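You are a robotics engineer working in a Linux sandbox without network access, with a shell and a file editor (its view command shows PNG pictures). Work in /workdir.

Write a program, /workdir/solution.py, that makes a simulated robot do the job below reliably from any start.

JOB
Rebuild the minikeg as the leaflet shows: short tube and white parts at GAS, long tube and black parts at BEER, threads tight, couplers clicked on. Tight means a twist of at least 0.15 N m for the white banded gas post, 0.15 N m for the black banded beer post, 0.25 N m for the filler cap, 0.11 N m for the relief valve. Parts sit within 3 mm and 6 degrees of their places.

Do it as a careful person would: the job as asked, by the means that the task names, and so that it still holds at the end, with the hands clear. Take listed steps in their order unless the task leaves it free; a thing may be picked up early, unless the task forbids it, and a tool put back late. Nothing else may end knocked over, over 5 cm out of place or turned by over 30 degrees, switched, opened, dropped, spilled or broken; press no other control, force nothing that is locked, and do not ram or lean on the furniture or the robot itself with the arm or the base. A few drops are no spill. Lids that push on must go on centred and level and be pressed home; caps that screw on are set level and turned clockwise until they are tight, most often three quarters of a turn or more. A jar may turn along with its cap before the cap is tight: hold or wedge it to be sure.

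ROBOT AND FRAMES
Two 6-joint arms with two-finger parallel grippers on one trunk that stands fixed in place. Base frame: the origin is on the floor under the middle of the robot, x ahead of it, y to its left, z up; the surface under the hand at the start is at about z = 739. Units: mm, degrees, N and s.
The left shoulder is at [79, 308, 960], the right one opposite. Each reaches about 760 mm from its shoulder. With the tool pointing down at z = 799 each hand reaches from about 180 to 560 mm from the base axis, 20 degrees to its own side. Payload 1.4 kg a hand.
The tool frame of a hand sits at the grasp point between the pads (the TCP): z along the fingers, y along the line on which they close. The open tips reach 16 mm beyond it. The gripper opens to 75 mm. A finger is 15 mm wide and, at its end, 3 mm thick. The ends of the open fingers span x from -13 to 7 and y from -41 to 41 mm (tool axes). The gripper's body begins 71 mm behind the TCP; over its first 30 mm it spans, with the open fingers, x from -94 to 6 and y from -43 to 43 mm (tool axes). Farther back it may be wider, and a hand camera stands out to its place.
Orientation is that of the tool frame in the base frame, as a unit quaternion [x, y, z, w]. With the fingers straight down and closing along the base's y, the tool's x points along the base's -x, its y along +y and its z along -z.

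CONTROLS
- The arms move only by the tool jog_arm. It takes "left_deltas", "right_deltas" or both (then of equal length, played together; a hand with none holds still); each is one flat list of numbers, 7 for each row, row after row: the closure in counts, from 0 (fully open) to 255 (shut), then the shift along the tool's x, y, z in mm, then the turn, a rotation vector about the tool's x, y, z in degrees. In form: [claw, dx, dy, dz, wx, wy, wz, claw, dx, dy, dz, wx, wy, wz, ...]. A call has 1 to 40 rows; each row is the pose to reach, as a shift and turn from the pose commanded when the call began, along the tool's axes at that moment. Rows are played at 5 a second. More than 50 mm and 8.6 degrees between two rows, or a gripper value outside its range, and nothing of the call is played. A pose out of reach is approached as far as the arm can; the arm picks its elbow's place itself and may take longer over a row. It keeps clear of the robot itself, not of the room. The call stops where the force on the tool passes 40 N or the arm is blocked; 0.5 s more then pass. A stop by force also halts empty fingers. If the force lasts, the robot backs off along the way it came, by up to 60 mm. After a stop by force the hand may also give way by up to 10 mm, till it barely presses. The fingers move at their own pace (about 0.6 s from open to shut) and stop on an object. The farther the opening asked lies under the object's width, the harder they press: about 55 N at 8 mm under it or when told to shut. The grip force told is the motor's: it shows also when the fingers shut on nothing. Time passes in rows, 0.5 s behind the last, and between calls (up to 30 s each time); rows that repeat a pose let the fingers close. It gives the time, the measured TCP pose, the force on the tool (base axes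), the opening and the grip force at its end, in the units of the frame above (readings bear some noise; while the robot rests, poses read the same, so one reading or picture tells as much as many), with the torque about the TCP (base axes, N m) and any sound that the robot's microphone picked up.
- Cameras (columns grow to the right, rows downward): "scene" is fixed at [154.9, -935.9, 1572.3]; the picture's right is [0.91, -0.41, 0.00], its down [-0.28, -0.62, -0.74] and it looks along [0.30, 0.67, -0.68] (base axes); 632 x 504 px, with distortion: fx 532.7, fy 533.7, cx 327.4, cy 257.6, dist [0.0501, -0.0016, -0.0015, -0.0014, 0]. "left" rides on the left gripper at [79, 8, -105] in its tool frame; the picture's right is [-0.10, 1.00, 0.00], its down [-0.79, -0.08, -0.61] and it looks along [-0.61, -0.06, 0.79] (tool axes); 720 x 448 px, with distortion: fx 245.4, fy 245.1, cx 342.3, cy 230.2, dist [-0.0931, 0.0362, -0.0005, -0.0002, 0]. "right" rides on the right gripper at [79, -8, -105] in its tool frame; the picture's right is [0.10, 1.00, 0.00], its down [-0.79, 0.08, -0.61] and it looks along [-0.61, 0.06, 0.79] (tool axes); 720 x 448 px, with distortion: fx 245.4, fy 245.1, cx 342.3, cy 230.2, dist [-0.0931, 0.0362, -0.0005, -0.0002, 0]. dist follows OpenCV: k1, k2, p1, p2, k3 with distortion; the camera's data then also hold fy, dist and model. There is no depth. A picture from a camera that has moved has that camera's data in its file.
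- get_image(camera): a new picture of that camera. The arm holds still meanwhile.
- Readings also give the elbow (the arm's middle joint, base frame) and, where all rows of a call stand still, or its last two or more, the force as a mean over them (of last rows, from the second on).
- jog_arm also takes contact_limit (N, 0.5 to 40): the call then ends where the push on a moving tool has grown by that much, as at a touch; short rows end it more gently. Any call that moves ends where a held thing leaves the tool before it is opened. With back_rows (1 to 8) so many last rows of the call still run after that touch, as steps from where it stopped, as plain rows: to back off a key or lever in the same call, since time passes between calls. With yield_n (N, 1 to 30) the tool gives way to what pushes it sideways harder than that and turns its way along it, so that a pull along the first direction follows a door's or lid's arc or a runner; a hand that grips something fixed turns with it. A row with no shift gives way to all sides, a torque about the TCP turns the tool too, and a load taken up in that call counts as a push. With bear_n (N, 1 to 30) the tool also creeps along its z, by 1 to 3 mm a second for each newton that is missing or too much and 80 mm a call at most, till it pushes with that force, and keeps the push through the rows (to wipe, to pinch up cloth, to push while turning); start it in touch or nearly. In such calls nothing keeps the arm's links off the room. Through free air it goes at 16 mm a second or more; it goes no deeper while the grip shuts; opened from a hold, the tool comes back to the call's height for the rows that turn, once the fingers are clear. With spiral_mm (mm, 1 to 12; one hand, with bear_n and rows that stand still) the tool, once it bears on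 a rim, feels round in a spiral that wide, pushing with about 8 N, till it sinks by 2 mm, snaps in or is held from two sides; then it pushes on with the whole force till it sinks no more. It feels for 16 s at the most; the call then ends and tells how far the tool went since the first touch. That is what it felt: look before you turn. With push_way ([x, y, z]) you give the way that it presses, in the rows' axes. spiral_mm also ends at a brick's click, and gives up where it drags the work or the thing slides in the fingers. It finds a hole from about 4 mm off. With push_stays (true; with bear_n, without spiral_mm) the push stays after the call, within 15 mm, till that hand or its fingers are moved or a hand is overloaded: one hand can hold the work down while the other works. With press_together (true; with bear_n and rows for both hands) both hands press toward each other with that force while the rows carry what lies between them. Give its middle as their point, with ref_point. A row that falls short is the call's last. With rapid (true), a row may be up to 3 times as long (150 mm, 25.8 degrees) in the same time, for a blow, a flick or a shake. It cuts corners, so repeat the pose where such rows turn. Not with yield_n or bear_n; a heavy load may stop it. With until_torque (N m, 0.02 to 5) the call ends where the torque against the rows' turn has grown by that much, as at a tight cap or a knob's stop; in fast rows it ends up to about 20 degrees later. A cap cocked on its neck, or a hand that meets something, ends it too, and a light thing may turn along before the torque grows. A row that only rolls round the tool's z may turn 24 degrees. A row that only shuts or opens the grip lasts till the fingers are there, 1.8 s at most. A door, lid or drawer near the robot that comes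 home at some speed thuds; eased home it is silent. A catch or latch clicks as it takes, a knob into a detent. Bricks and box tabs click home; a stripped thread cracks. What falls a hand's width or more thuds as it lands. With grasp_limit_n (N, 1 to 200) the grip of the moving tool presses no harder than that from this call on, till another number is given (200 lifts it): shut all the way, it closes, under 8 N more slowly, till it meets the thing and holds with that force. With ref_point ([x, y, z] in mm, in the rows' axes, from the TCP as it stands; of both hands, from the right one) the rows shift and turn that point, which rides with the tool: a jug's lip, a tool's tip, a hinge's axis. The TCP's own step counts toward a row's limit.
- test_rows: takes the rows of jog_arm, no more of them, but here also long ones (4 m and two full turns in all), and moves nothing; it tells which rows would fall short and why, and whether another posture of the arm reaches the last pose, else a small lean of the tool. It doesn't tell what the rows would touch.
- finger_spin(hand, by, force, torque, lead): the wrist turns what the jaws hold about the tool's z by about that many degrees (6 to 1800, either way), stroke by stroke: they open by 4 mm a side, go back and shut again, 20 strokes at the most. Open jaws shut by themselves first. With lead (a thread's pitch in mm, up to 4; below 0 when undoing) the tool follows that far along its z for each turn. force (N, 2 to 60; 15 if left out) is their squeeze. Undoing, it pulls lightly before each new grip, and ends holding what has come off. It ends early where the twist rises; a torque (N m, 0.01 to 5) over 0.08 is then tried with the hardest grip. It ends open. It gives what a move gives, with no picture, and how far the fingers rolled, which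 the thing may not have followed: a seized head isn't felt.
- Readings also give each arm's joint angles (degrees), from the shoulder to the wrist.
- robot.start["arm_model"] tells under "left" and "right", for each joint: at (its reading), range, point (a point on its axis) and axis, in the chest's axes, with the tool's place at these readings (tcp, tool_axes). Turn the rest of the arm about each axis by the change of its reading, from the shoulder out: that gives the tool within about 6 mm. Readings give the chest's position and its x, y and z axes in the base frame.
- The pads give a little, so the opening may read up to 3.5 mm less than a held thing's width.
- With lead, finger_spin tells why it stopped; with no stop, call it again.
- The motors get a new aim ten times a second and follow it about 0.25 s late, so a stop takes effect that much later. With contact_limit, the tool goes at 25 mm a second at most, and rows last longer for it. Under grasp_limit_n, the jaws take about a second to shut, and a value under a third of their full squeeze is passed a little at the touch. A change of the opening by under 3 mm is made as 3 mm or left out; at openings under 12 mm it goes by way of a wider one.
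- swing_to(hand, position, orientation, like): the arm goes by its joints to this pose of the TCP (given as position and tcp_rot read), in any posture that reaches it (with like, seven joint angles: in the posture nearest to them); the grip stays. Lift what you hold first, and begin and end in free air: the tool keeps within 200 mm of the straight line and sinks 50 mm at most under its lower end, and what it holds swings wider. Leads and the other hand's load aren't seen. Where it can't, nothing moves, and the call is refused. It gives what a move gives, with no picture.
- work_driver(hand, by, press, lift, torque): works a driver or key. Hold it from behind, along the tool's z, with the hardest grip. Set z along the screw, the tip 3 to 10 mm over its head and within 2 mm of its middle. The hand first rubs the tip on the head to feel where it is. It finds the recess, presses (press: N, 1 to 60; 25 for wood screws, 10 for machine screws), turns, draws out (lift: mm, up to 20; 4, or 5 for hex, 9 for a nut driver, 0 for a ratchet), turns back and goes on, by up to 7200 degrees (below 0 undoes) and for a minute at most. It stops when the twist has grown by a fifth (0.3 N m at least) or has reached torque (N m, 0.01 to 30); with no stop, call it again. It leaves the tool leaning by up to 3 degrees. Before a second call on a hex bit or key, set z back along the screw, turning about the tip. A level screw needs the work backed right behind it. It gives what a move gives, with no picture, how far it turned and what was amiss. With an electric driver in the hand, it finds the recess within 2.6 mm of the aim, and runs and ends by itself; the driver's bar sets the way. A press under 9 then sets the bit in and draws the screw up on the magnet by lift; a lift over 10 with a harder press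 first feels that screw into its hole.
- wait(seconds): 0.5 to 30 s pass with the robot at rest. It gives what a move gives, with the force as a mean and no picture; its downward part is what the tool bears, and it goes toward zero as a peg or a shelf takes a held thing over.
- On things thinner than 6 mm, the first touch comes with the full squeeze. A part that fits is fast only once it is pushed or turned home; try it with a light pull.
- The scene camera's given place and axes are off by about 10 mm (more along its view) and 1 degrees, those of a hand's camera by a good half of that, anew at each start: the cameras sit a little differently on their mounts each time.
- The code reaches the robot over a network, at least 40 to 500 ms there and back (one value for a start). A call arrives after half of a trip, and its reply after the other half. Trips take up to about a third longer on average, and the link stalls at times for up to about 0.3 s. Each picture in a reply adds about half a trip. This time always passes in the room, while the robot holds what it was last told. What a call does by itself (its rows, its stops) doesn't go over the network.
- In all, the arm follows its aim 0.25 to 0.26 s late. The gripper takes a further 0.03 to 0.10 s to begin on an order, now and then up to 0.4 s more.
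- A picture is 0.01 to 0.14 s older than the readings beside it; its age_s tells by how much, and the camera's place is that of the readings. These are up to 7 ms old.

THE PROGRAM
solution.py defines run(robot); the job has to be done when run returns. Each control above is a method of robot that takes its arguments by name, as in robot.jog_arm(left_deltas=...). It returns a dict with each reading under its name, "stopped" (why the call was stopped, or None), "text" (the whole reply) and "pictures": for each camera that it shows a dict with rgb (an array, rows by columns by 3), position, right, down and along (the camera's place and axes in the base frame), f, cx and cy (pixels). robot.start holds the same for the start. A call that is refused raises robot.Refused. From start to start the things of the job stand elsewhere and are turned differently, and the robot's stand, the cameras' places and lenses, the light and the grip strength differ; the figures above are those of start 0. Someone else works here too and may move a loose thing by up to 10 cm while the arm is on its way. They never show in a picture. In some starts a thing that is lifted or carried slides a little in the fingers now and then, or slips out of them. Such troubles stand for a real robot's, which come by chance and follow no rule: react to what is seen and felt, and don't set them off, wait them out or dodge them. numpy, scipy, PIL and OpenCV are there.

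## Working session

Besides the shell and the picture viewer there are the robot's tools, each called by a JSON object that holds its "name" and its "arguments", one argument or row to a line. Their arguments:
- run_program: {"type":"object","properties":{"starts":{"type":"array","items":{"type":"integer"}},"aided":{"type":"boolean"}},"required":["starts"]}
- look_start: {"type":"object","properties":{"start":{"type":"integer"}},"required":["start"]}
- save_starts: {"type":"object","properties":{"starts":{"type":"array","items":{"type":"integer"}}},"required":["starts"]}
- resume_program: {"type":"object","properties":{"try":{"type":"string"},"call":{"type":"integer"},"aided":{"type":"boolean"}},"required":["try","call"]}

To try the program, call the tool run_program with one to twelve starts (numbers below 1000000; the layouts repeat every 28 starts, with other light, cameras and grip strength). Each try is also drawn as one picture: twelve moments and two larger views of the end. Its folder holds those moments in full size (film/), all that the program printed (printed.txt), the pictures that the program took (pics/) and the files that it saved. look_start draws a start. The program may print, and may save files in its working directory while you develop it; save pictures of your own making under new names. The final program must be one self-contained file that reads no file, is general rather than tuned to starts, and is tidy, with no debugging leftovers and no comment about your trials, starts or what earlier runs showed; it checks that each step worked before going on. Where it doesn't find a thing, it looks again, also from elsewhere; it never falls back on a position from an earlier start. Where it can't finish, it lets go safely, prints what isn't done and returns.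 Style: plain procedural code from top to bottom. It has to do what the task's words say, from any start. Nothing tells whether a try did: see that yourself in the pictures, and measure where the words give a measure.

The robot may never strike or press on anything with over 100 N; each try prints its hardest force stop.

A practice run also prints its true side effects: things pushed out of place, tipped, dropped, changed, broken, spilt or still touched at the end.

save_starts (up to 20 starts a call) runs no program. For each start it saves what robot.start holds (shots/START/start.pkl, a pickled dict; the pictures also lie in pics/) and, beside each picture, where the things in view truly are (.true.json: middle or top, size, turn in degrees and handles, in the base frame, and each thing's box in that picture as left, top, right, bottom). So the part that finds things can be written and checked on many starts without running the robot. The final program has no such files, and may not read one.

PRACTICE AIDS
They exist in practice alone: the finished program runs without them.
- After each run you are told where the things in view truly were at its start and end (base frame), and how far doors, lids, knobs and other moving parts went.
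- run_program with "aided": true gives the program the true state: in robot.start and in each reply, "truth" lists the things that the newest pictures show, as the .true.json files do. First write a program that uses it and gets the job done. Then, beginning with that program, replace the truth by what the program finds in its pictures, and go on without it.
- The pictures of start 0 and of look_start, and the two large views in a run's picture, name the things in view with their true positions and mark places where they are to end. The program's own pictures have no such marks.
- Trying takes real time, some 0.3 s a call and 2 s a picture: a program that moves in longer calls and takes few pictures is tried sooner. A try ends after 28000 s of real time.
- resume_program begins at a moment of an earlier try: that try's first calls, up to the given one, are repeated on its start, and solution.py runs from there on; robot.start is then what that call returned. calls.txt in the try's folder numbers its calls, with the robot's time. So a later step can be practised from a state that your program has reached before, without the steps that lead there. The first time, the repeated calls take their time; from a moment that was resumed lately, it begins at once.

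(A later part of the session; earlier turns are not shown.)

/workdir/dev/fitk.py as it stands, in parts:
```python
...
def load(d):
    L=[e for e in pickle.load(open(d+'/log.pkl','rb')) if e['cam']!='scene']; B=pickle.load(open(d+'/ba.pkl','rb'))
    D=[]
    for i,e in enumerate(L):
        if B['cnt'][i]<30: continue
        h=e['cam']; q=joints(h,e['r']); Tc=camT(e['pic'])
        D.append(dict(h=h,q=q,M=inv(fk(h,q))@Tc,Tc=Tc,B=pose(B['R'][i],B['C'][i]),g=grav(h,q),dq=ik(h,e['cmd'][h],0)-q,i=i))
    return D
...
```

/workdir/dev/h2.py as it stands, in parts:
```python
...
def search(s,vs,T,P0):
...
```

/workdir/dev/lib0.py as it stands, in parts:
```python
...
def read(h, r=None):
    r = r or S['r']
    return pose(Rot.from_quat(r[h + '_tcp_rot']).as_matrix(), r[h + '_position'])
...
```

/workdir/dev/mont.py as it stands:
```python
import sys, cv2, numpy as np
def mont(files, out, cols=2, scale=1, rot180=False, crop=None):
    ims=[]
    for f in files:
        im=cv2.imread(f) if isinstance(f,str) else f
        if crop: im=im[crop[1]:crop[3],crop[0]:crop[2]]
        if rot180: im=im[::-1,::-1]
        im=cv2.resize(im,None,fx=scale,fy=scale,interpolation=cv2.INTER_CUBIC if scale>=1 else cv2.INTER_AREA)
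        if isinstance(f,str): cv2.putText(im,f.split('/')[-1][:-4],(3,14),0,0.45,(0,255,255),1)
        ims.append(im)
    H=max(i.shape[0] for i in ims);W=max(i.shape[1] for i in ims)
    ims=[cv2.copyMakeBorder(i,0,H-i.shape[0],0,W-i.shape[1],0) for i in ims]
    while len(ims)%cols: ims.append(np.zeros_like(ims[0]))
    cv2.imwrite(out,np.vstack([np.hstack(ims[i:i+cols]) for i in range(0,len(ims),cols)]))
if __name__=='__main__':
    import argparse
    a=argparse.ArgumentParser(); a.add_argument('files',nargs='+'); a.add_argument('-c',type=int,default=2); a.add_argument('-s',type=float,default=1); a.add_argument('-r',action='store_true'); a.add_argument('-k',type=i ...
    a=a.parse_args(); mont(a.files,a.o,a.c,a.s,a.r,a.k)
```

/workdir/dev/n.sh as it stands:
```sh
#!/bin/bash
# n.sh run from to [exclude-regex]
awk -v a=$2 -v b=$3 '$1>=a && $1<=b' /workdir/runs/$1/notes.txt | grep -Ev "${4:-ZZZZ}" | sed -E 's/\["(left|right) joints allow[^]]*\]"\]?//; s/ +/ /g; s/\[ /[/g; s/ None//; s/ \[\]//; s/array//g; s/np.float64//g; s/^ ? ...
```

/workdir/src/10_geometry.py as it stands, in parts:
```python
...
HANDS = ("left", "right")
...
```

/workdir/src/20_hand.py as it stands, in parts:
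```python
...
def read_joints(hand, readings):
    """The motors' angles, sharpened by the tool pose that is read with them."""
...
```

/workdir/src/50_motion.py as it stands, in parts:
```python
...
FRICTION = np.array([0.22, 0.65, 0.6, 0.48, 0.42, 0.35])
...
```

```bash
cd /workdir; dev/n.sh 048_start10 220 330 versus; python3 - <<'E'
import pickle
L=pickle.load(open('/workdir/runs/048_start10/log.pkl','rb'))
last=None
for c in L['calls']:
    r=c['r']
    if r.get('stopped') and 'torque' not in str(r['stopped']): print(c['n'],c['kw'],r['stopped'],r.get('left_force'),r.get('right_force'))
    for t in r.get('truth') or []:
        if t['name']=='minikeg' and (t['centre'],t['yaw'])!=last: last=(t['centre'],t['yaw']); print(c['n'],last)
E
```

```text
220 PLAN gas post ('right', ([-48, 0]), (6.7)) ('right', ([-48, 0]), (6.7))
223 pick fit gas post 85.61 [1. -0.02 -2.91 -0. 10.32 -0.44]
226 pick fit gas post 84.93 [-4.1 -0.01 0.15 0. 0.12 0.31]
231 pick miss 0.33
232 at grasp [-0.8 -1.28 0.36 0.1 -0.03 -0.4 ] width 24.00
238 anchor left 0.79 265 [1.01 1.12 0.88 0.02 -0.09 -0.26]
239 anchor right 0.84 160 [1.65 -0.78 -0.12 -0.26 0.07 0.15]
239 held fit 91.02 [1.46 -0.15 -1.38 0.22 0.83 -0.03]
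250 anchor left 0.77 252 [1.02 1.04 0.85 0.04 0.01 -0.17]
251 anchor right 0.83 174 [3.34 -1.12 -1.4 -0.11 -0.14 0.29]
251 held fit 120.11 [-0.21 -0.14 0.07 0.15 -0.07 0.16]
259 TROUBLE out of reach for the right arm
268 PLAN gas post ('right', ([-48, 12]), (7.7)) ('right', ([-48, 12]), (7.7))
271 pick fit gas post 93.81 [-0.56 2.22 -0.83 -0. 10.43 0.17]
274 pick fit gas post 99.26 [-0.85 -0.48 -0.19 0. -0.39 -0.11]
278 pick miss 0.30
279 at grasp [-0.02 -0.05 -0.36 -0.46 0.26 0.27] width 24.00
285 anchor left 0.54 262 [10.05 -5.8 1.02 0.2 0.57 -2.18]
286 anchor right 0.33 188 [7.27 -1.96 0.51 0.1 -0.11 1.01]
286 held fit 26.57 [-2.36 0.04 4.07 0.04 -1.23 -0.07]
297 anchor left 0.52 255 [9.97 -5.42 0.91 0.17 0.71 -2.66]
298 anchor right 0.50 204 [8.29 -5.47 -2.62 0.01 0.63 -1.6 ]
298 held fit 30.87 [1.58 -0.09 -1.86 -0.05 1.19 0.27]
306 TROUBLE out of reach for the right arm
326 RELOCATE [15.15 -3.66 -0.01 0.32 -0.12 -8.49]
326 PLAN gas post ('right', ([-55, 12]), (7.3)) ('right', ([-55, 12]), (7.3))
329 pick fit gas post 76.67 [-9.4 3.29 -0.5 -0. 0.97 0.07]
1 ([414.0, -147.0, 817.0], 162.0)
255 ([407.0, -142.0, 817.0], 158.0)
256 ([407.0, -141.0, 817.0], 158.0)
257 ([406.0, -141.0, 817.0], 157.0)
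258 ([405.0, -141.0, 817.0], 156.0)
259 ([404.0, -140.0, 817.0], 156.0)
304 ([402.0, -140.0, 817.0], 155.0)
305 ([402.0, -139.0, 817.0], 154.0)
306 ([401.0, -139.0, 817.0], 154.0)
313 {'right_deltas': 1} stopped in row 1 (right hand): the force on the tool passed its limit at 71 N (the readings are from after the stop); the commanded pose is now the measured one [0.7, -0.2, -0.1] [0.5, 1.4, 0.8]
429 {'right_deltas': 6} stopped in row 4 (right hand): the held thing left the tool; the commanded pose is now the measured one [0.6, -0.1, -0.5] [0.5, 0.4, -0.1]
```

```bash
cd /workdir; cat dev/cl.py; python3 dev/cl.py 048_start10 238 262 right;  python3 dev/cl.py 048_start10 304 318 right; cat dev/vf.py | head -20
```

```text
# cl.py run from to hand : calls with tool pose relative to first (tool axes y; base xyz)
exec(open('/workdir/dev/off.py').read())
L=load_run(sys.argv[1]); a,b=int(sys.argv[2]),int(sys.argv[3]); h=sys.argv[4]; T0=None
for c,d in zip(L['calls'],L['calls'][1:]):
    r=c['r']
    if a<=c['n']<=b and 'clock' in r and c['name']!='get_image':
        q=read_joints(h,r); T=tool_at(h,q)@shift(Z*12); T0=T if T0 is None else T0
        print(c['n'],'%.1f'%r['clock'],' '.join('%s=%s'%(k[:5],v) for k,v in c['kw'].items()),(T-T0)[:3,3].round(1),'y %.1f'%((T-T0)[:3,3]@T0[:3,1]),'lead',(d['aim'][h]-q).round(1),'w',r[h+'_gripper_width'],r[h+'_grip_force'],'F',r[h+'_force'],r['stopped'] or '',r.get('heard') or '')
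240 509.3 right=5 [0. 0. 0.] y 0.0 lead [ 0.3  0.5  0.3 -0.4 -0.2  0.4] w 24.0 58.4 F [-1.2, -0.2, 1.6]  
241 511.7 right=7 [  0.7   0.5 -17.6] y 0.8 lead [ 0.1  1.1  0.7 -1.  -0.   0.1] w 24.0 57.8 F [-0.7, -1.0, 4.3]  
242 512.9 right=2 [  1.    0.3 -17.4] y 1.1 lead [ 0.1  1.6  0.5 -1.2 -0.2  0. ] w 24.0 58.1 F [-0.1, -1.4, 4.9]  
243 514.1 right=2 [  1.1   0.2 -17.5] y 1.2 lead [ 0.1  2.1  0.3 -1.2 -0.3 -0. ] w 24.0 58.5 F [-1.8, -1.8, 6.1]  
244 515.4 right=2 [  2.7  -0.6 -16.2] y 2.7 lead [ 0.3  2.1  0.6 -1.8  0.5 -0.3] w 24.0 58.0 F [-4.0, -1.2, 6.5]  
245 516.5 right=2 [  1.9  -0.6 -16.2] y 1.9 lead [ 0.2  2.6  0.3  0.2  0.6 -0.2] w 24.0 57.3 F [-3.5, 0.8, 7.1]  
246 517.7 right=2 [  2.7  -0.6 -16.1] y 2.7 lead [ 0.2  2.8  0.7 -0.8  1.  -0.3] w 24.0 58.4 F [-4.2, -0.8, 7.2]  
247 518.9 right=2 [  3.3  -1.3 -15.8] y 3.3 lead [ 0.3  2.9  0.7 -0.1  1.7 -0.2] w 24.0 58.2 F [-1.3, -0.8, 7.9]  
248 520.2 right=2 [  3.7  -1.5 -16.3] y 3.7 lead [ 0.3  2.8  1.4 -0.9  2.  -0.2] w 24.0 57.8 F [-1.4, 0.1, 7.5]  
249 521.4 right=2 [  4.3  -1.9 -15.9] y 4.2 lead [ 0.3  2.9  1.3 -0.   2.7 -0.2] w 24.0 57.5 F [-0.7, -1.6, 8.8]  
252 524.3 right=2 [  7.   -4.  -12.8] y 6.7 lead [ 0.8  2.8  1.6 -0.2  1.7 -0.1] w 24.0 57.8 F [0.0, -1.3, 7.8]  
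253 525.5 right=2 [ 9.9 -6.5 -9.2] y 9.4 lead [ 1.1  3.2  1.5  1.   1.4 -0.2] w 24.0 58.5 F [-0.2, -2.0, 8.5]  
254 526.7 right=2 [ 15.  -11.2  -4.9] y 14.1 lead [ 1.7  3.2  2.2  1.4  2.3 -0.1] w 24.0 58.0 F [1.1, -3.9, 8.9]  
255 528.2 right=3 [ 13.  -15.5  -6.2] y 11.7 lead [ 2.   2.9  1.3  0.5  2.9 -0.5] w 24.0 57.9 F [2.5, -4.3, 7.6]  
256 529.3 right=2 [ 18.7 -20.7  -6.2] y 17.0 lead [ 2.   2.6  1.8  0.9  3.4 -0.3] w 24.0 58.2 F [3.5, -1.7, 7.1]  
257 530.6 right=2 [ 13.8 -21.4 -14.3] y 12.0 lead [1.6 2.1 2.2 0.1 5.1 0.2] w 24.0 57.6 F [2.4, -2.1, 8.0]  
258 531.8 right=2 [ 10.8 -22.9 -19.7] y 8.9 lead [1.4 2.1 2.1 0.3 4.8 0. ] w 24.0 58.5 F [1.6, -1.2, 7.2]  
259 533.0 right=2 [ 16.1 -27.4 -19.8] y 13.8 lead [1.5 1.5 1.4 0.2 2.6 0.1] w 24.0 57.2 F [1.0, -2.5, 4.5]  
260 534.0 left_=1 [ 16.  -27.3 -19.8] y 13.8 lead [1.4 1.5 1.4 0.2 2.6 0.1] w 24.0 58.2 F [1.6, -1.1, 3.7]  
261 535.0 left_=1 [ 16.  -27.3 -19.9] y 13.7 lead [1.4 1.5 1.4 0.2 2.6 0.1] w 24.0 58.3 F [1.2, -0.8, 4.5]  
262 538.7 left_=14 rapid=True [ 15.9 -27.2 -19.9] y 13.7 lead [1.4 1.5 1.4 0.1 2.5 0.1] w 24.0 57.4 F [0.8, -3.0, 3.7]  
304 617.3 right=2 [0. 0. 0.] y 0.0 lead [ 1.9  3.   0.9  4.7  2.5 -3.2] w 23.8 58.6 F [3.1, -0.2, 7.0]  
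305 618.8 right=3 [ 2.4 -4.7 -2.4] y 3.6 lead [ 1.9  3.  -0.1  7.6  0.8 -5.2] w 23.8 58.0 F [3.5, -3.7, 3.1]  
306 620.0 right=2 [-3.4 -4.7 -0.4] y -2.5 lead [ 1.5  0.  -0.   7.4  0.5 -3.6] w 23.8 58.2 F [7.5, -4.7, -3.7]  
307 621.0 left_=1 [-3.5 -4.8 -0.5] y -2.5 lead [ 1.5  0.  -0.1  7.4  0.5 -3.6] w 23.8 57.6 F [6.7, -2.4, -3.3]  
308 622.0 left_=1 [-3.5 -4.8 -0.5] y -2.5 lead [ 1.5  0.  -0.1  7.4  0.5 -3.6] w 23.8 58.3 F [6.0, -3.5, -2.8]  
309 625.4 left_=13 rapid=True [-3.6 -4.8 -0.4] y -2.6 lead [ 1.5  0.  -0.   7.2  0.5 -3.6] w 23.8 57.5 F [6.8, -2.2, -2.3]  
310 631.3 right=23 rapid=True [-228.5   45.8 -133.9] y -129.7 lead [ 0.2 -0.3  0.   0.2 -0.4  0.5] w 23.8 58.2 F [1.8, -1.5, 3.2]  
311 633.3 right=6 [-215.6   78.2 -151.5] y -111.5 lead [ 0.5  0.9 -0.5 -0.1 -0.3  0.9] w 23.8 57.8 F [-3.2, -6.0, 10.1]  
312 635.5 right=7 [-215.4   78.6 -152.3] y -111.1 lead [ 0.5  1.6  0.3 -0.7 -0.2  0.7] w 23.8 57.8 F [-2.8, -7.2, 21.3]  
313 636.5 right=1 [-216.5   78.6 -155. ] y -110.6 lead [0. 0. 0. 0. 0. 0.] w 36.5 0.1 F [0.5, 1.4, 0.8] stopped in row 1 (right hand): the force on the tool passed its limit at 71 N (the readings are from after the stop); the commanded pose is now the measured one 
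314 638.8 right=7 [-224.9   53.3 -119.3] y -134.6 lead [-0.3 -0.8  0.5  0.4 -0.5 -0.3] w 39.5 0.0 F [0.6, 2.7, -2.5]  
315 642.3 right=13 rapid=True [-254.1 -316.7  183.4] y -293.2 lead [ 0.1 -0.5 -0.6  0.6  1.   0.9] w 39.5 0.1 F [1.1, 0.8, -3.3]  
316 643.3 left_=1 [-254.1 -316.7  183.4] y -293.2 lead [ 0.1 -0.5 -0.6  0.6  1.   0.9] w 39.5 0.0 F [1.4, 1.3, -3.1]  
317 646.5 left_=12 rapid=True [-254.1 -316.7  183.4] y -293.2 lead [ 0.1 -0.5 -0.6  0.6  1.   0.9] w 39.5 0.1 F [1.8, 0.5, -2.5]  
# show logged fits: vf.py run mm n n n
exec(open('/workdir/dev/off.py').read())
L=load_run(sys.argv[1]); mm=float(sys.argv[2]); ims=[]
for n in map(int,sys.argv[3:]):
    fs=[f for f in L['fits'] if f['n']==n]; f=max(fs,key=lambda f:f['fit']['match']); k=f['kind']; T=f['fit']['pose']
    for m,cam in f['views']:
        v=dict(get_view(L,m,False),camera=cam)
        ims.append(zoom(v,middle_of(k,T),mm,400,[outline_pts(v,k,T)[::2]],gamma=.8))
        print(m,[(t['centre'],t['yaw'],t['tilt']) for t in v['truth'] or [] if KIND.get(t['name'])==k],middle_of(k,T),f['fit']['match'])
mont(ims,'tmp/a.png',4)
```

```bash
cd /workdir; python3 dev/vf.py 048_start10 45 239 251 298; dev/n.sh 048_start10 239 251; dev/n.sh 048_start10 329 359 anchor
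```

```text
238 [([469.0, -137.0, 945.0], -100.0, 1)] [ 470.1  -138.66  948.5 ] 91.02146223947167
239 [([469.0, -137.0, 945.0], -100.0, 1)] [ 470.1  -138.66  948.5 ] 91.02146223947167
250 [([472.0, -138.0, 918.0], -102.0, 4)] [ 473.05 -139.4   921.36] 120.11158839936314
251 [([472.0, -138.0, 918.0], -102.0, 4)] [ 473.05 -139.4   921.36] 120.11158839936314
297 [([470.0, -135.0, 927.0], -103.0, 3)] [ 476.22 -144.07  929.4 ] 30.865386033968598
298 [([470.0, -135.0, 927.0], -103.0, 3)] [ 476.22 -144.07  929.4 ] 30.865386033968598
239 anchor right 0.84 160 [1.65 -0.78 -0.12 -0.26 0.07 0.15]
239 held fit 91.02 [1.46 -0.15 -1.38 0.22 0.83 -0.03]
239 versus gas post end [-49.76 -26.64 53.09] tilt 0/1 err [-0.65 -0.16 -0.41]
250 anchor left 0.77 252 [1.02 1.04 0.85 0.04 0.01 -0.17]
251 anchor right 0.83 174 [3.34 -1.12 -1.4 -0.11 -0.14 0.29]
251 held fit 120.11 [-0.21 -0.14 0.07 0.15 -0.07 0.16]
251 versus gas post end [-51.36 -27.33 26.02] tilt 5/4 err [-0.52 -0.36 -0.54]
329 pick fit gas post 76.67 [-9.4 3.29 -0.5 -0. 0.97 0.07]
332 pick fit gas post 80.16 [-0.34 1.1 0.44 -0. -0.26 0.12]
335 pick miss 1.17
336 at grasp [0.1 0.59 -0.63 -0. -0.27 -0.19] width 24.00
343 held fit 84.21 [-2.43 -0.07 0.46 -0.13 -1.71 0.06]
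343 versus gas post end [-48.52 -28.73 48.58] tilt 2/2 err [-0.01 -0.49 -0.93]
350 held fit 95.34 [0.07 -0.19 -0.01 -0.11 0.25 -0.01]
350 versus gas post end [-47.54 -27.91 15.11] tilt 1/1 err [-0.52 -0.87 -0.39]
352 lower 8 tip [-0.12 -0.58 13.45] axis [1.18 -0.36] F [-0.2, 0.3, 2.9] w 24.00 ['head pan, tilt: [-24.4, 58.3]', 'stops so far: 
354 held fit 100.84 [-0.07 -0.02 0.14 0.34 -0.05 0.01]
354 versus gas post end [-48.11 -28.11 13.56] tilt 1/1 err [-0.08 -0.58 -0.95]
355 lower 8 tip [0.01 -0.13 13.44] axis [1. -0.44] F [-0.9, -1.8, 3.5] w 24.00 ['head pan, tilt: [-24.4, 58.3]', 'stops so far: 1,
359 inspect gas post 100/4.3 100/4.3
359 versus gas post end [-47.78 -27.72 4.28] tilt 1/0 err [-0.2 -0.47 -0.22]
359 CHECKPOINT in gas post
359 stroke right 12 10.00
```

View /workdir/tmp/a.png

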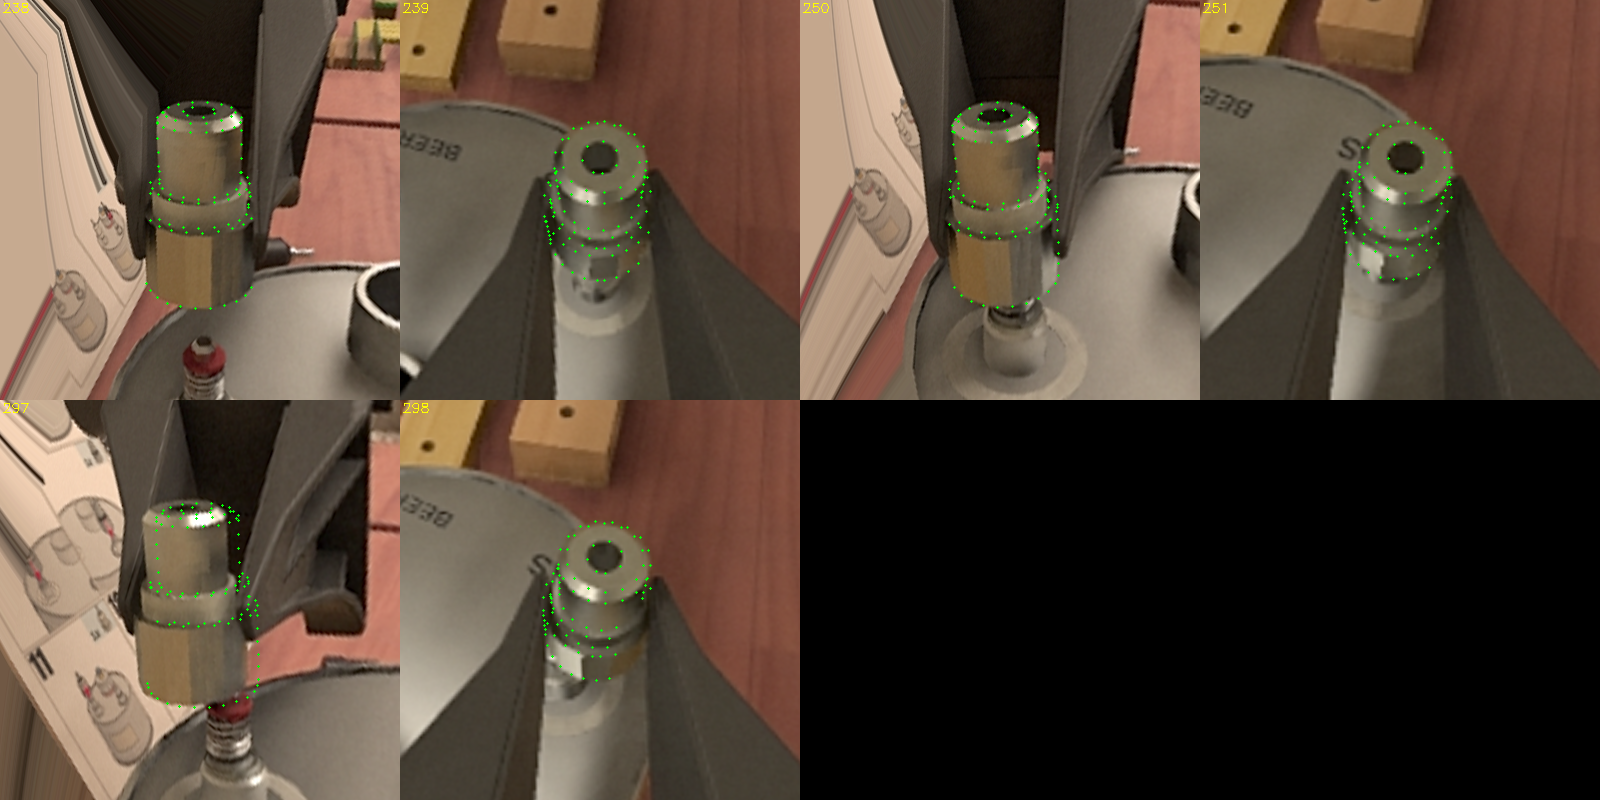

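```bash
cd /workdir; cat src/60_survey.py; sed -n '/^def relocate_keg/,/^def [a-z_]*(/p' src/6[58]*.py
```

```text
# ---------------------------------------------------------------- looking round

first_views = {}


def viewpoints(hand, target, distances, count, tilts=(-25, 45), space=30, aside=25, more_things=()):
    """Free postures from which the hand's camera shows the target clear of its own fingers."""
    things, found = surroundings(hand) + list(more_things), []
    for _ in range(100 * count):
        R = aimed(heading(target - ARM_BASE[hand]) + RANDOM.uniform(-110, 110), RANDOM.uniform(*tilts), RANDOM.uniform(-25, 25))
        sight = R @ ry(-RANDOM.uniform(10, 22)) @ rx(RANDOM.uniform(-aside, aside))[:, 2]
        q = joints_for(hand, pose(R, target - RANDOM.uniform(*distances) * sight - R @ mount(hand)[:3, 3]), 10)
        if q is not None and clearance(hand, q, things, 75) > space:
            found.append(q)
            if len(found) == count:
                break
    return found


def imagined(hand, q):
    """The view that the hand would have in that posture."""
    view = dict(first_views[hand], q={hand: q, OTHER[hand]: arms[OTHER[hand]]["q"]}, gap={side: gap(side) for side in HANDS})
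    return dict(place_view(view, 3.0), cylinders=keg_cylinders(keg["pose"]))


def views_from(hand, postures):
    """Views from those of the postures that the arm gets to, the nearest first."""
    views, postures = [], list(postures)
    while postures:
        try:
            travel(hand, postures.pop(np.abs(np.array(postures) - arms[hand]["q"]).max(1).argmin()))
            views.append(look(hand))
        except Trouble as trouble:
            note("  no view", trouble)
            continue
    return views


def find_keg(views):
    """Finds the keg in these views, or else by looking from other places."""
    lid = bench_z() + LID_HEIGHT
    for attempt in range(12):
        for view in views:
            fit = search_keg(view, lid)
            if keg_seen(fit):
                return pose(rz(heading(fit["pose"][:3, 0])), np.r_[fit["pose"][:2, 3], lid])
        hand = HANDS[attempt % 2]
        park(OTHER[hand])
        target = np.array([RANDOM.uniform(250, 500), RANDOM.uniform(-200, 100), lid])
        views = views_from(hand, viewpoints(hand, target, (280, 380), 1)) + [look("scene")]
    raise Trouble("the keg isn't to be seen")


def sight_keg(view):
    """Adds what a view shows of the keg to the calibration, though the camera may look many degrees aside; tells whether it could."""
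    swings = sorted(corners(range(-12, 13, 4), range(-12, 13, 4), [0]), key=norm)
    guesses = [view["camera"] @ from_step(np.r_[0, 0, 0, swing]) @ inverse(view["camera"]) @ keg["pose"] for swing in swings]
    for guess in guesses[:1] + [search_keg(view, keg["pose"][2, 3])["pose"]] + guesses[1:]:
        fit = fit_keg(view, guess, [15, 15, 15, 4, 4, 4], (20, 8, 3, 2))
        if keg_seen(fit):
            note_keg(view, fit_keg(view, fit["pose"], [15, 15, 15, 4, 4, 4], (8, 3, 2)))
            calibrate()
            return True
    return False


def calibrate_hand(hand):
    """Looks at the keg in postures that differ as much as they can."""
    park(OTHER[hand])
    views, visited, good = [], [arms[hand]["q"]], 0
    for _ in range(14):
        obstacles["leeway"] = (keg["pose"], np.array([KEG_RADIUS, NECK_HEIGHT]) + 25 / (1 + good) ** 2)
        choices = viewpoints(hand, keg["pose"][:3, 3], (190, 300), 40)
        visited.append(max(choices, key=lambda q: norm((q - visited) * [2, 1, 1, 1, 1.5, 0.5]).min() - 0.1 * np.abs(q - visited[-1]).max()))
        for view in views_from(hand, visited[-1:]):
            views.append(view)
            if len(views) < 5:
                note_fingers(view)
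            good += sight_keg(view)
        if good == 7:
            return views
    raise Trouble("the %s camera doesn't make out the keg" % hand)


def relocate_keg():
    """Finds the keg anew if there are signs that it has moved."""
    if not keg["doubted"]:
        return
    obstacles["unseen"] = (shift((500, 0, bench_z() + 45)), (900, 1500, 100))
    guess, steps = keg["pose"], []
    for hand in HANDS * 4:
        park(OTHER[hand])
        set_jaws(hand, 75)
        for view in views_from(hand, viewpoints(hand, guess[:3, 3], (250, 330), 2, (-25, 20))):
            fit = max(fit_keg(view, guess, [15, 15, 4, 1, 1, 8], (20, 8, 3, 2)), search_keg(view, guess[2, 3]), key=lambda fit: fit["match"])
            if keg_seen(fit):
                guess = fit["pose"]
                steps.append(to_step(inverse(keg["pose"]) @ guess))
        if len(steps) >= 4:
            note("RELOCATE", np.median(steps, axis=0))
            keg.update(pose=keg["pose"] @ from_step(np.median(steps, axis=0) * [1, 1, 0, 0, 0, 1]), doubted=False)
            break
    del obstacles["unseen"]


def sight_worth(view, points, uv):
    """How near, from how high up and how far inside its frame the view has each point, from 0 to 1."""
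    way = view["camera"][:3, 3] - points
    distance, inside = norm(way), np.minimum(uv, view["rgb"].shape[1::-1] - uv).min(-1)
    return np.clip((520 - distance) / 200, 0, 1) * np.clip(way[..., 2] / distance * 4 - 1.6, 0, 1) * np.clip(inside / 40, 0, 1)


def coverage(view, points):
    return sight_worth(view, points, pixels(view, points)) * visible(view, points)


def sweep(hand, views):
    """Takes as many more views as are needed to see this hand's half of the bench well."""
    points = corners(np.arange(160, 760, 40), -MIRROR[hand] * np.arange(-40, 560, 40) - 60, [bench_z() + 10])
    points = points[norm(points[:, :2] - keg["pose"][:2, 3]) > KEG_RADIUS + 15]
    lacking = 2.0 - sum(coverage(place_view(view), points) for view in views)
    choices = [q for point in points[RANDOM.permutation(len(points))[:120]] for q in viewpoints(hand, point, (280, 420), 1)]
    shown = np.array([coverage(imagined(hand, q), points) for q in choices])
    eyes = np.array([(tool_at(hand, q) @ mount(hand))[:3, 3] for q in choices])
    chosen = []
    while len(chosen) < 8:
        gain = (np.maximum(lacking, 0) ** 2 - np.maximum(lacking - shown, 0) ** 2).sum(1)
        if gain.max() < 6:
            break
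        chosen.append(choices[gain.argmax()])
        lacking = lacking - shown[gain.argmax()]
        shown *= np.minimum(norm(eyes - eyes[gain.argmax()]) / 100, 1)[:, None]
    return views_from(hand, chosen)


def look_round(robot):
    """Calibrates both arms against the keg and gives the views taken on the way."""
    robot_link["robot"] = robot
    take_readings(robot.start)
    obstacles["left wall"] = (shift(Y * (max(500, hand_points(tool("left"), 75)[:, 1].max()) + WALL[1])), WALL)
    for hand in HANDS:
        unfold(hand)
    for name in HANDS + ("scene",):
        first_views[name] = look(name)
    for hand in HANDS:
        note_fingers(first_views[hand])
    keg["pose"] = find_keg([first_views[name] for name in ("scene",) + HANDS])
    views = calibrate_hand("right") + calibrate_hand("left")
    del obstacles["leeway"]
    views = [dict(place_view(view), cylinders=keg_cylinders(keg["pose"])) for view in views]
    obstacles["bench"] = (shift((500, 0, bench_z() - 100)), (900, 1500, 100))
    for hand in HANDS:
        learn_tints(hand, views)
    return views
```

```bash
cd /workdir; dev/n.sh 048_start10 416 571 "pick miss" | cut -c1-110; grep -c RELOCATE runs/0{38,40,47,48}_*/notes.txt | grep -v ":0"; python3 - <<'E'
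import pickle
L=pickle.load(open('/workdir/runs/048_start10/log.pkl','rb'))
last=None
for c in L['calls']:
    r=c['r']
    for t in r.get('truth') or []:
        if t['name']=='filler cap' and t['centre'][2]<760 and (t['centre'])!=last: last=(t['centre']); print(c['n'],last,t['tilt'])
E
python3 dev/cl.py 048_start10 426 432 right
```

```text
416 anchor right 0.77 276 [0.69 0.23 -0.12 0.1 -0.07 0.19]
416 inspect gas post 52/-0.2 51/0.0
416 versus gas post end [-48.49 -27.73 -0.19] tilt 2/0 err [-0.48 -0.46 -0.7 ]
416 CHECKPOINT gas post
416 PLAN beer post (None, np.int64(0), inf) (None, np.int64(0), inf)
419 pick fit cap 90.83 [-1.2 -0.58 -0.65 -0.05 0.3 -0. ]
422 pick fit cap 79.92 [-0.69 0.44 -0.02 0. 0.3 -0. ]
426 at grasp [0.34 0.25 -0.42 0.18 0.17 -0.07] width 52.20
432 PLAN beer post (None, np.int64(0), inf) (None, np.int64(0), inf)
432 DRAG -4.05 right [-0.71 -0.27 -0.65] [-0.69 0.14 0.71]
432 TROUBLE no way to take the beer post
444 anchor left 0.75 416 [-0.1 -0.44 -0.33 0.18 -0.14 -0. ]
444 anchor left 0.73 409 [0.66 -0.25 -0.28 0.23 -0.09 -0.05]
444 anchor left 0.77 352 [-0.22 0.65 1. 0.13 -0.05 0.06]
451 anchor right 0.77 387 [0.45 -0.29 0.87 -0.22 -0.17 0.14]
451 anchor right 0.77 388 [1.19 -0.12 0.21 0.02 -0.31 0.23]
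451 anchor right 0.77 403 [1.1 0.25 0.94 -0.25 -0.3 0.1 ]
451 LID beer post 6 -107.09
485 box [150. 210. 1.] 0.76
485 box [25. 70. 9.] 0.55
485 box [30. 60. 18.] 0.59
485 survey 16 ['beer post'] [[316. 90. 798.]
509 box [150. 210. 1.] 0.59
509 box [25. 70. 9.] 0.67
509 box [30. 60. 18.] 0.56
509 survey 26 [[151. -135. 759.]]
509 PLAN beer post (None, np.int64(0), inf) (None, np.int64(0), inf)
512 pick fit cap 78.99 [-0.54 1.03 -0.84 0.51 0.02 -0. ]
515 pick fit cap 75.08 [-0.7 0.09 -0.49 -0.1 0.08 -0. ]
518 at grasp [-0.15 0.73 -0.74 0.01 0.01 -0.06] width 52.80
524 PLAN beer post (None, np.int64(0), inf) (None, np.int64(0), inf)
527 pick fit cap 91.37 [-1.18 0.8 -0.26 0.17 0.24 -0. ]
530 pick fit cap 87.42 [-0.39 0.73 0.05 0.38 0.06 0. ]
536 at grasp [0.95 0.28 0.58 -0. 0.43 0.06] width 53.00
542 PLAN beer post (None, np.int64(0), inf) (None, np.int64(0), inf)
545 pick fit cap 94.38 [-1.2 0.28 -0.56 0.23 0.02 -0. ]
548 pick fit cap 95.15 [-0.33 0.39 0.24 0.08 -0.15 -0. ]
551 at grasp [0.5 -0.01 -0.37 -0.09 0.02 0.04] width 52.50
557 PLAN beer post (None, np.int64(0), inf) (None, np.int64(0), inf)
560 pick fit cap 79.64 [-2.28 -1.94 0.11 0.42 -0.27 -0. ]
563 pick fit cap 90.93 [-0.09 0.11 -0. -0.05 0.18 -0. ]
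565 at grasp [0.06 0.09 -0.32 -0.25 0.06 0.05] width 52.50
571 PLAN beer post (None, np.int64(0), inf) (None, np.int64(0), inf)
571 DRAG -4.26 right [-0.71 -0.28 -0.65] [-0.7 0.16 0.7 ]
571 TROUBLE no way to take the beer post
runs/038_start16/notes.txt:1
runs/038_start22/notes.txt:2
runs/040_start19/notes.txt:3
runs/047_start103/notes.txt:5
runs/047_start23/notes.txt:4
runs/047_start47/notes.txt:3
runs/048_start10/notes.txt:1
1 [249.0, -196.0, 755.0] 0
426 [249.0, -197.0, 755.0] 0
429 [241.0, -274.0, 755.0] 0
518 [240.0, -275.0, 755.0] 0
521 [250.0, -57.0, 758.0] 0
522 [249.0, -59.0, 755.0] 0
536 [249.0, -58.0, 755.0] 0
540 [248.0, -279.0, 755.0] 0
541 [248.0, -278.0, 755.0] 0
551 [247.0, -278.0, 755.0] 0
555 [236.0, -222.0, 756.0] 1
556 [236.0, -222.0, 755.0] 0
557 [237.0, -222.0, 755.0] 0
568 [450.0, -306.0, 759.0] 0
569 [450.0, -306.0, 756.0] 0
570 [450.0, -306.0, 755.0] 0
426 897.0 right=1 grasp=55 [0. 0. 0.] y 0.0 lead [ 0.1 -0.4  0.1 -0.2  0.3  0. ] w 52.2 58.1 F [2.8, 0.4, 0.1]  
427 899.3 right=8 [ 0.4 -2.3 44.6] y -0.4 lead [-0.1 -0.7 -0.7  0.6 -0.3 -0.3] w 52.2 58.0 F [-0.2, 1.8, -3.7]  
428 906.8 right=27 rapid=True [-10.4 -95.6  42.3] y -49.4 lead [-0.   0.2  0.5 -0.1  0.6 -0. ] w 52.2 57.0 F [0.1, 0.4, 1.0]  
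429 908.4 right=6 [-12.6 -98.   20.9] y -52.4 lead [0. 0. 0. 0. 0. 0.] w 0.0 36.2 F [0.5, 0.4, -0.1] stopped in row 4 (right hand): the held thing left the tool; the commanded pose is now the measured one 
430 911.5 right=11 [-14.8 -98.9  17.4] y -54.8 lead [-0.2  1.6  1.1 -1.2 -0.1 -0.2] w 0.0 36.2 F [-3.1, 2.1, 33.9]  
431 913.9 right=1 [-15.2 -98.8  21.4] y -55.1 lead [-0.3  2.4  1.6 -2.6 -0.1 -0.2] w 68.0 0.1 F [-0.8, 1.6, -1.2]  
432 916.2 right=7 [ -7.3 -94.7  51.6] y -46.1 lead [ 0.5 -1.1 -1.5  1.2  0.3  0.7] w 68.0 0.0 F [-0.1, -1.3, -2.6]  
```

```bash
cd /workdir; cat > dev/ld.py <<'E'
exec(open('/workdir/dev/off.py').read())
R=[]
for run in sys.argv[1:]:
    L=pickle.load(open(run+'/log.pkl','rb'))
    for c,d in zip(L['calls'],L['calls'][1:]):
        for h in HANDS:
            if c['kw']=={h+'_deltas':2} and not (c['r'][h+'_grip_force']>60):
                lead=np.abs(d['aim'][h]-read_joints(h,c['r']))/FRICTION; R.append(lead)
                if lead.max()>2.5: print(run[-7:],c['n'],lead.round(1),c['r'][h+'_force'],c['r'][h+'_gripper_width'],c['r'][h+'_grip_force']) if np.random.rand()<.12 else 0
R=np.array(R); print(len(R)); print(np.percentile(R.max(1),[50,70,80,90,95]))
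E
python3 dev/ld.py runs/048_start{19,200,201,202,203,23,66} | tail -22
```

```text
tart201 675 [0.1 5.5 5.7 9.8 0.1 0.2] [1.6, 1.3, 16.9] 25.4 52.6
tart201 739 [0.5 0.5 2.5 3.7 0.5 0. ] [5.4, -3.5, 5.3] 25.7 53.3
tart203 646 [1.  1.4 2.7 3.5 1.  0. ] [2.3, 3.3, 7.2] 25.8 58.9
start23 859 [0.6 4.7 3.9 7.  0.8 0.4] [-0.8, -0.2, 12.2] 25.6 59.7
start66 659 [0.3 3.1 0.3 3.8 4.2 0.5] [-4.4, -2.3, 3.4] 52.2 57.8
898
[1.17 1.4  1.61 2.01 4.19]
```

```bash
cd /workdir; sed -i 's/if lead.max()>2.5: print/if lead.max()>2.3 and not 25.2<c["r"][h+"_gripper_width"]<26: print/; s/<.12/<1/' dev/ld.py; python3 dev/ld.py runs/048_start{19,200,201,202,203,23,66} | tail -32; dev/n.sh 048_start66 633 701 anchor | cut -c1-100
```

```text
start19 78 [0.5 1.2 2.4 1.3 0.4 0.3] [0.7, 1.8, -1.0] 28.6 0.0
start19 436 [0.4 0.6 0.1 0.4 2.3 0.1] [1.6, 1.0, -2.0] 53.4 52.4
tart201 313 [1.3 1.4 0.5 1.3 2.3 0.9] [-2.7, 1.5, 3.3] 44.1 0.1
tart201 314 [1.2 1.5 0.3 1.5 3.3 0.6] [-1.0, 1.9, 3.9] 44.1 0.2
tart201 315 [1.6 1.6 0.2 1.8 3.7 0.4] [-1.9, 0.7, 5.2] 44.1 0.1
tart201 332 [0.3 1.4 0.1 1.  2.3 0.1] [3.0, 0.4, -2.3] 23.8 52.7
tart202 569 [0.5 1.3 0.3 0.8 2.6 0. ] [-4.1, 1.2, 0.3] 19.2 49.7
tart202 570 [0.4 1.2 0.1 0.5 2.5 0. ] [-2.0, 0.8, 0.6] 19.2 49.8
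tart202 639 [0.5 0.5 2.4 2.3 0.6 0.1] [-13.6, -5.7, 1.5] 38.8 0.0
start23 838 [0.7 1.2 0.3 0.6 2.5 0.3] [3.2, -0.5, -1.1] 25.2 59.7
start66 514 [0.2 1.  0.1 0.3 2.5 0.2] [-1.1, 2.0, -1.0] 24.4 58.3
start66 654 [0.7 1.5 1.1 2.5 1.3 0.5] [1.8, 2.1, 4.1] 52.2 58.6
start66 655 [0.6 1.8 0.9 2.9 1.8 0.4] [-7.7, -4.0, -0.5] 52.2 57.8
start66 656 [0.6 2.1 0.9 3.4 2.5 0.2] [-4.0, -1.9, 0.5] 52.2 57.5
start66 657 [0.3 2.4 0.6 3.6 3.2 0.1] [-5.4, -2.1, 1.7] 52.2 57.7
start66 658 [0.  2.7 0.6 3.8 3.9 0.2] [-9.1, -3.4, 0.9] 52.2 58.1
start66 659 [0.3 3.1 0.3 3.8 4.2 0.5] [-4.4, -2.3, 3.4] 52.2 57.8
start66 662 [0.4 2.9 1.2 5.2 4.9 0.1] [-8.4, -4.2, 2.8] 52.2 58.4
start66 663 [0.5 3.2 0.8 5.4 5.2 0. ] [-5.3, -2.1, 4.2] 52.2 58.0
start66 664 [0.3 3.5 0.6 5.7 5.7 0. ] [-7.4, -3.9, 3.3] 52.2 58.0
start66 665 [0.1 3.8 0.4 5.8 6.2 0. ] [-8.8, -4.4, 3.3] 52.2 58.4
start66 666 [0.2 4.1 0.3 6.  6.3 0.5] [-9.3, -4.5, 3.8] 52.2 57.6
start66 667 [1.1 3.9 1.2 7.3 5.4 0.4] [-8.8, -4.5, 4.0] 52.2 57.9
start66 668 [0.9 4.1 0.8 7.4 0.1 0.3] [-13.1, -6.9, 2.4] 52.2 58.2
start66 669 [0.6 3.9 1.4 8.4 0.8 0.2] [-11.0, -6.1, 3.1] 52.2 57.8
898
[1.17 1.4  1.61 2.01 4.19]
633 inspect ring 23/1.6 142/19.5
633 versus ring end [-1.1 38.94 19.52] tilt 14/24 err [-0.14 1.94 5.4 ]
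633 CHECKPOINT in ring
633 CHECKPOINT ring
633 PLAN cap ('right', ([30]), (5.8)) ('right', ([30]), (5.8))
637 pick fit cap 64.78 [0.66 -1.34 0.49 -0.06 -0.08 0. ]
640 pick fit cap 64.54 [0.48 0.83 1.04 -0.14 0.09 0. ]
644 pick miss 0.37
645 at grasp [-0.26 0.18 0.19 0.04 -0.55 0.1 ] width 52.20
652 held fit 72.14 [0.52 -0.33 -0.95 0.06 0.19 0.14]
652 versus cap end [3.46 38.19 31.52] tilt 1/1 err [-0.74 0.24 0.52]
661 held fit 74.42 [-0. 0.02 0.06 0.07 0.02 0.03]
661 versus cap end [1.42 35.48 28.69] tilt 0/1 err [-0.47 0.39 -0.31]
670 lower 13 tip [1.5 -0.02 27.11] axis [-0.06 -0.48] F [2.8, 3.2, 4.8] w 52.20
672 held fit 57.85 [0.05 -0.08 -0.29 -0.3 0.38 -0.2 ]
672 versus cap end [2.83 34.76 28.13] tilt 1/1 err [-0.31 0.21 0.12]
674 felt tip [2.73 -4.39 22.33] axis [0.08 0.94] F [3.7, 2.3, 4.7] w 52.20
676 held fit 74.79 [0.01 0.04 0.25 0.04 -0.19 -0.45]
676 versus cap end [0.79 32.61 22.24] tilt 1/1 err [-0.86 0.91 0.23]
684 held fit 75.99 [-0.09 0.06 0. 0.07 0.18 -0. ]
684 versus cap end [1.51 36.37 33.05] tilt 1/1 err [-0.15 0.19 0.05]
691 held fit 65.61 [0.18 0.05 -0.23 -0.04 0.07 0. ]
691 versus cap end [-0.26 35.67 28.31] tilt 0/0 err [0.16 0.31 0.31]
695 lower 13 tip [0.36 0.3 15.78] axis [-0.06 -0.01] F [-0.2, 0.3, 0.9] w 52.20
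697 held fit 80.10 [-0.13 0.1 0.19 -0.18 -0.22 -0.21]
697 versus cap end [-0.25 36.33 15.33] tilt 0/0 err [-0.82 0.62 0.33]
701 inspect cap 135/13.7 134/13.7
701 versus cap end [-0.37 36.03 13.7 ] tilt 1/0 err [-0.82 0.44 -0.3 ]
701 CHECKPOINT in cap
701 stroke right 7 30.00
```

```bash
cd /workdir; python3 - <<'E'
import glob,re,collections
D=collections.defaultdict(list)
for f in sorted(glob.glob('runs/0[34][0-9]_*/notes.txt')):
    if int(f[5:8])<37: continue
    ls=open(f).read().split('\n')
    for a,b,c in zip(ls,ls[1:],ls[2:]):
        if 'inspect' in a and 'versus' in b:
            m=re.search(r'versus (.*) end \[(.*?)\] tilt (\d+)',b); D[m[1],'CHECKPOINT in' in c or 'TROUBLE' in c].append(round(float(m[2].split()[2])))
for k,v in sorted(D.items()): print(k,sorted(collections.Counter(v).items()))
E
```

```text
('beer coupler', False) [(25, 2), (26, 12), (27, 10)]
('beer coupler', True) [(27, 27), (28, 3)]
('beer post', False) [(-1, 1), (0, 30)]
('beer post', True) [(4, 22), (7, 6), (8, 3), (13, 1)]
('cap', False) [(8, 24), (9, 6), (10, 1)]
('cap', True) [(13, 5), (14, 25), (15, 1)]
('gas coupler', False) [(26, 7), (27, 15), (28, 2)]
('gas coupler', True) [(26, 4), (27, 21), (28, 3), (30, 1), (31, 2), (40, 1)]
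('gas post', False) [(0, 32), (1, 1)]
('gas post', True) [(0, 1), (3, 2), (4, 20), (6, 2), (7, 8), (12, 1)]
('long tube', True) [(-115, 3), (-114, 7)]
('poppet', True) [(8, 1), (9, 55), (10, 14)]
('ring', True) [(-1, 14), (0, 14), (13, 1), (14, 1), (20, 1)]
('short tube', True) [(-36, 6)]
('valve', False) [(25, 1), (26, 2), (27, 18), (28, 9)]
('valve', True) [(28, 1), (30, 3), (31, 25), (32, 2)]
```

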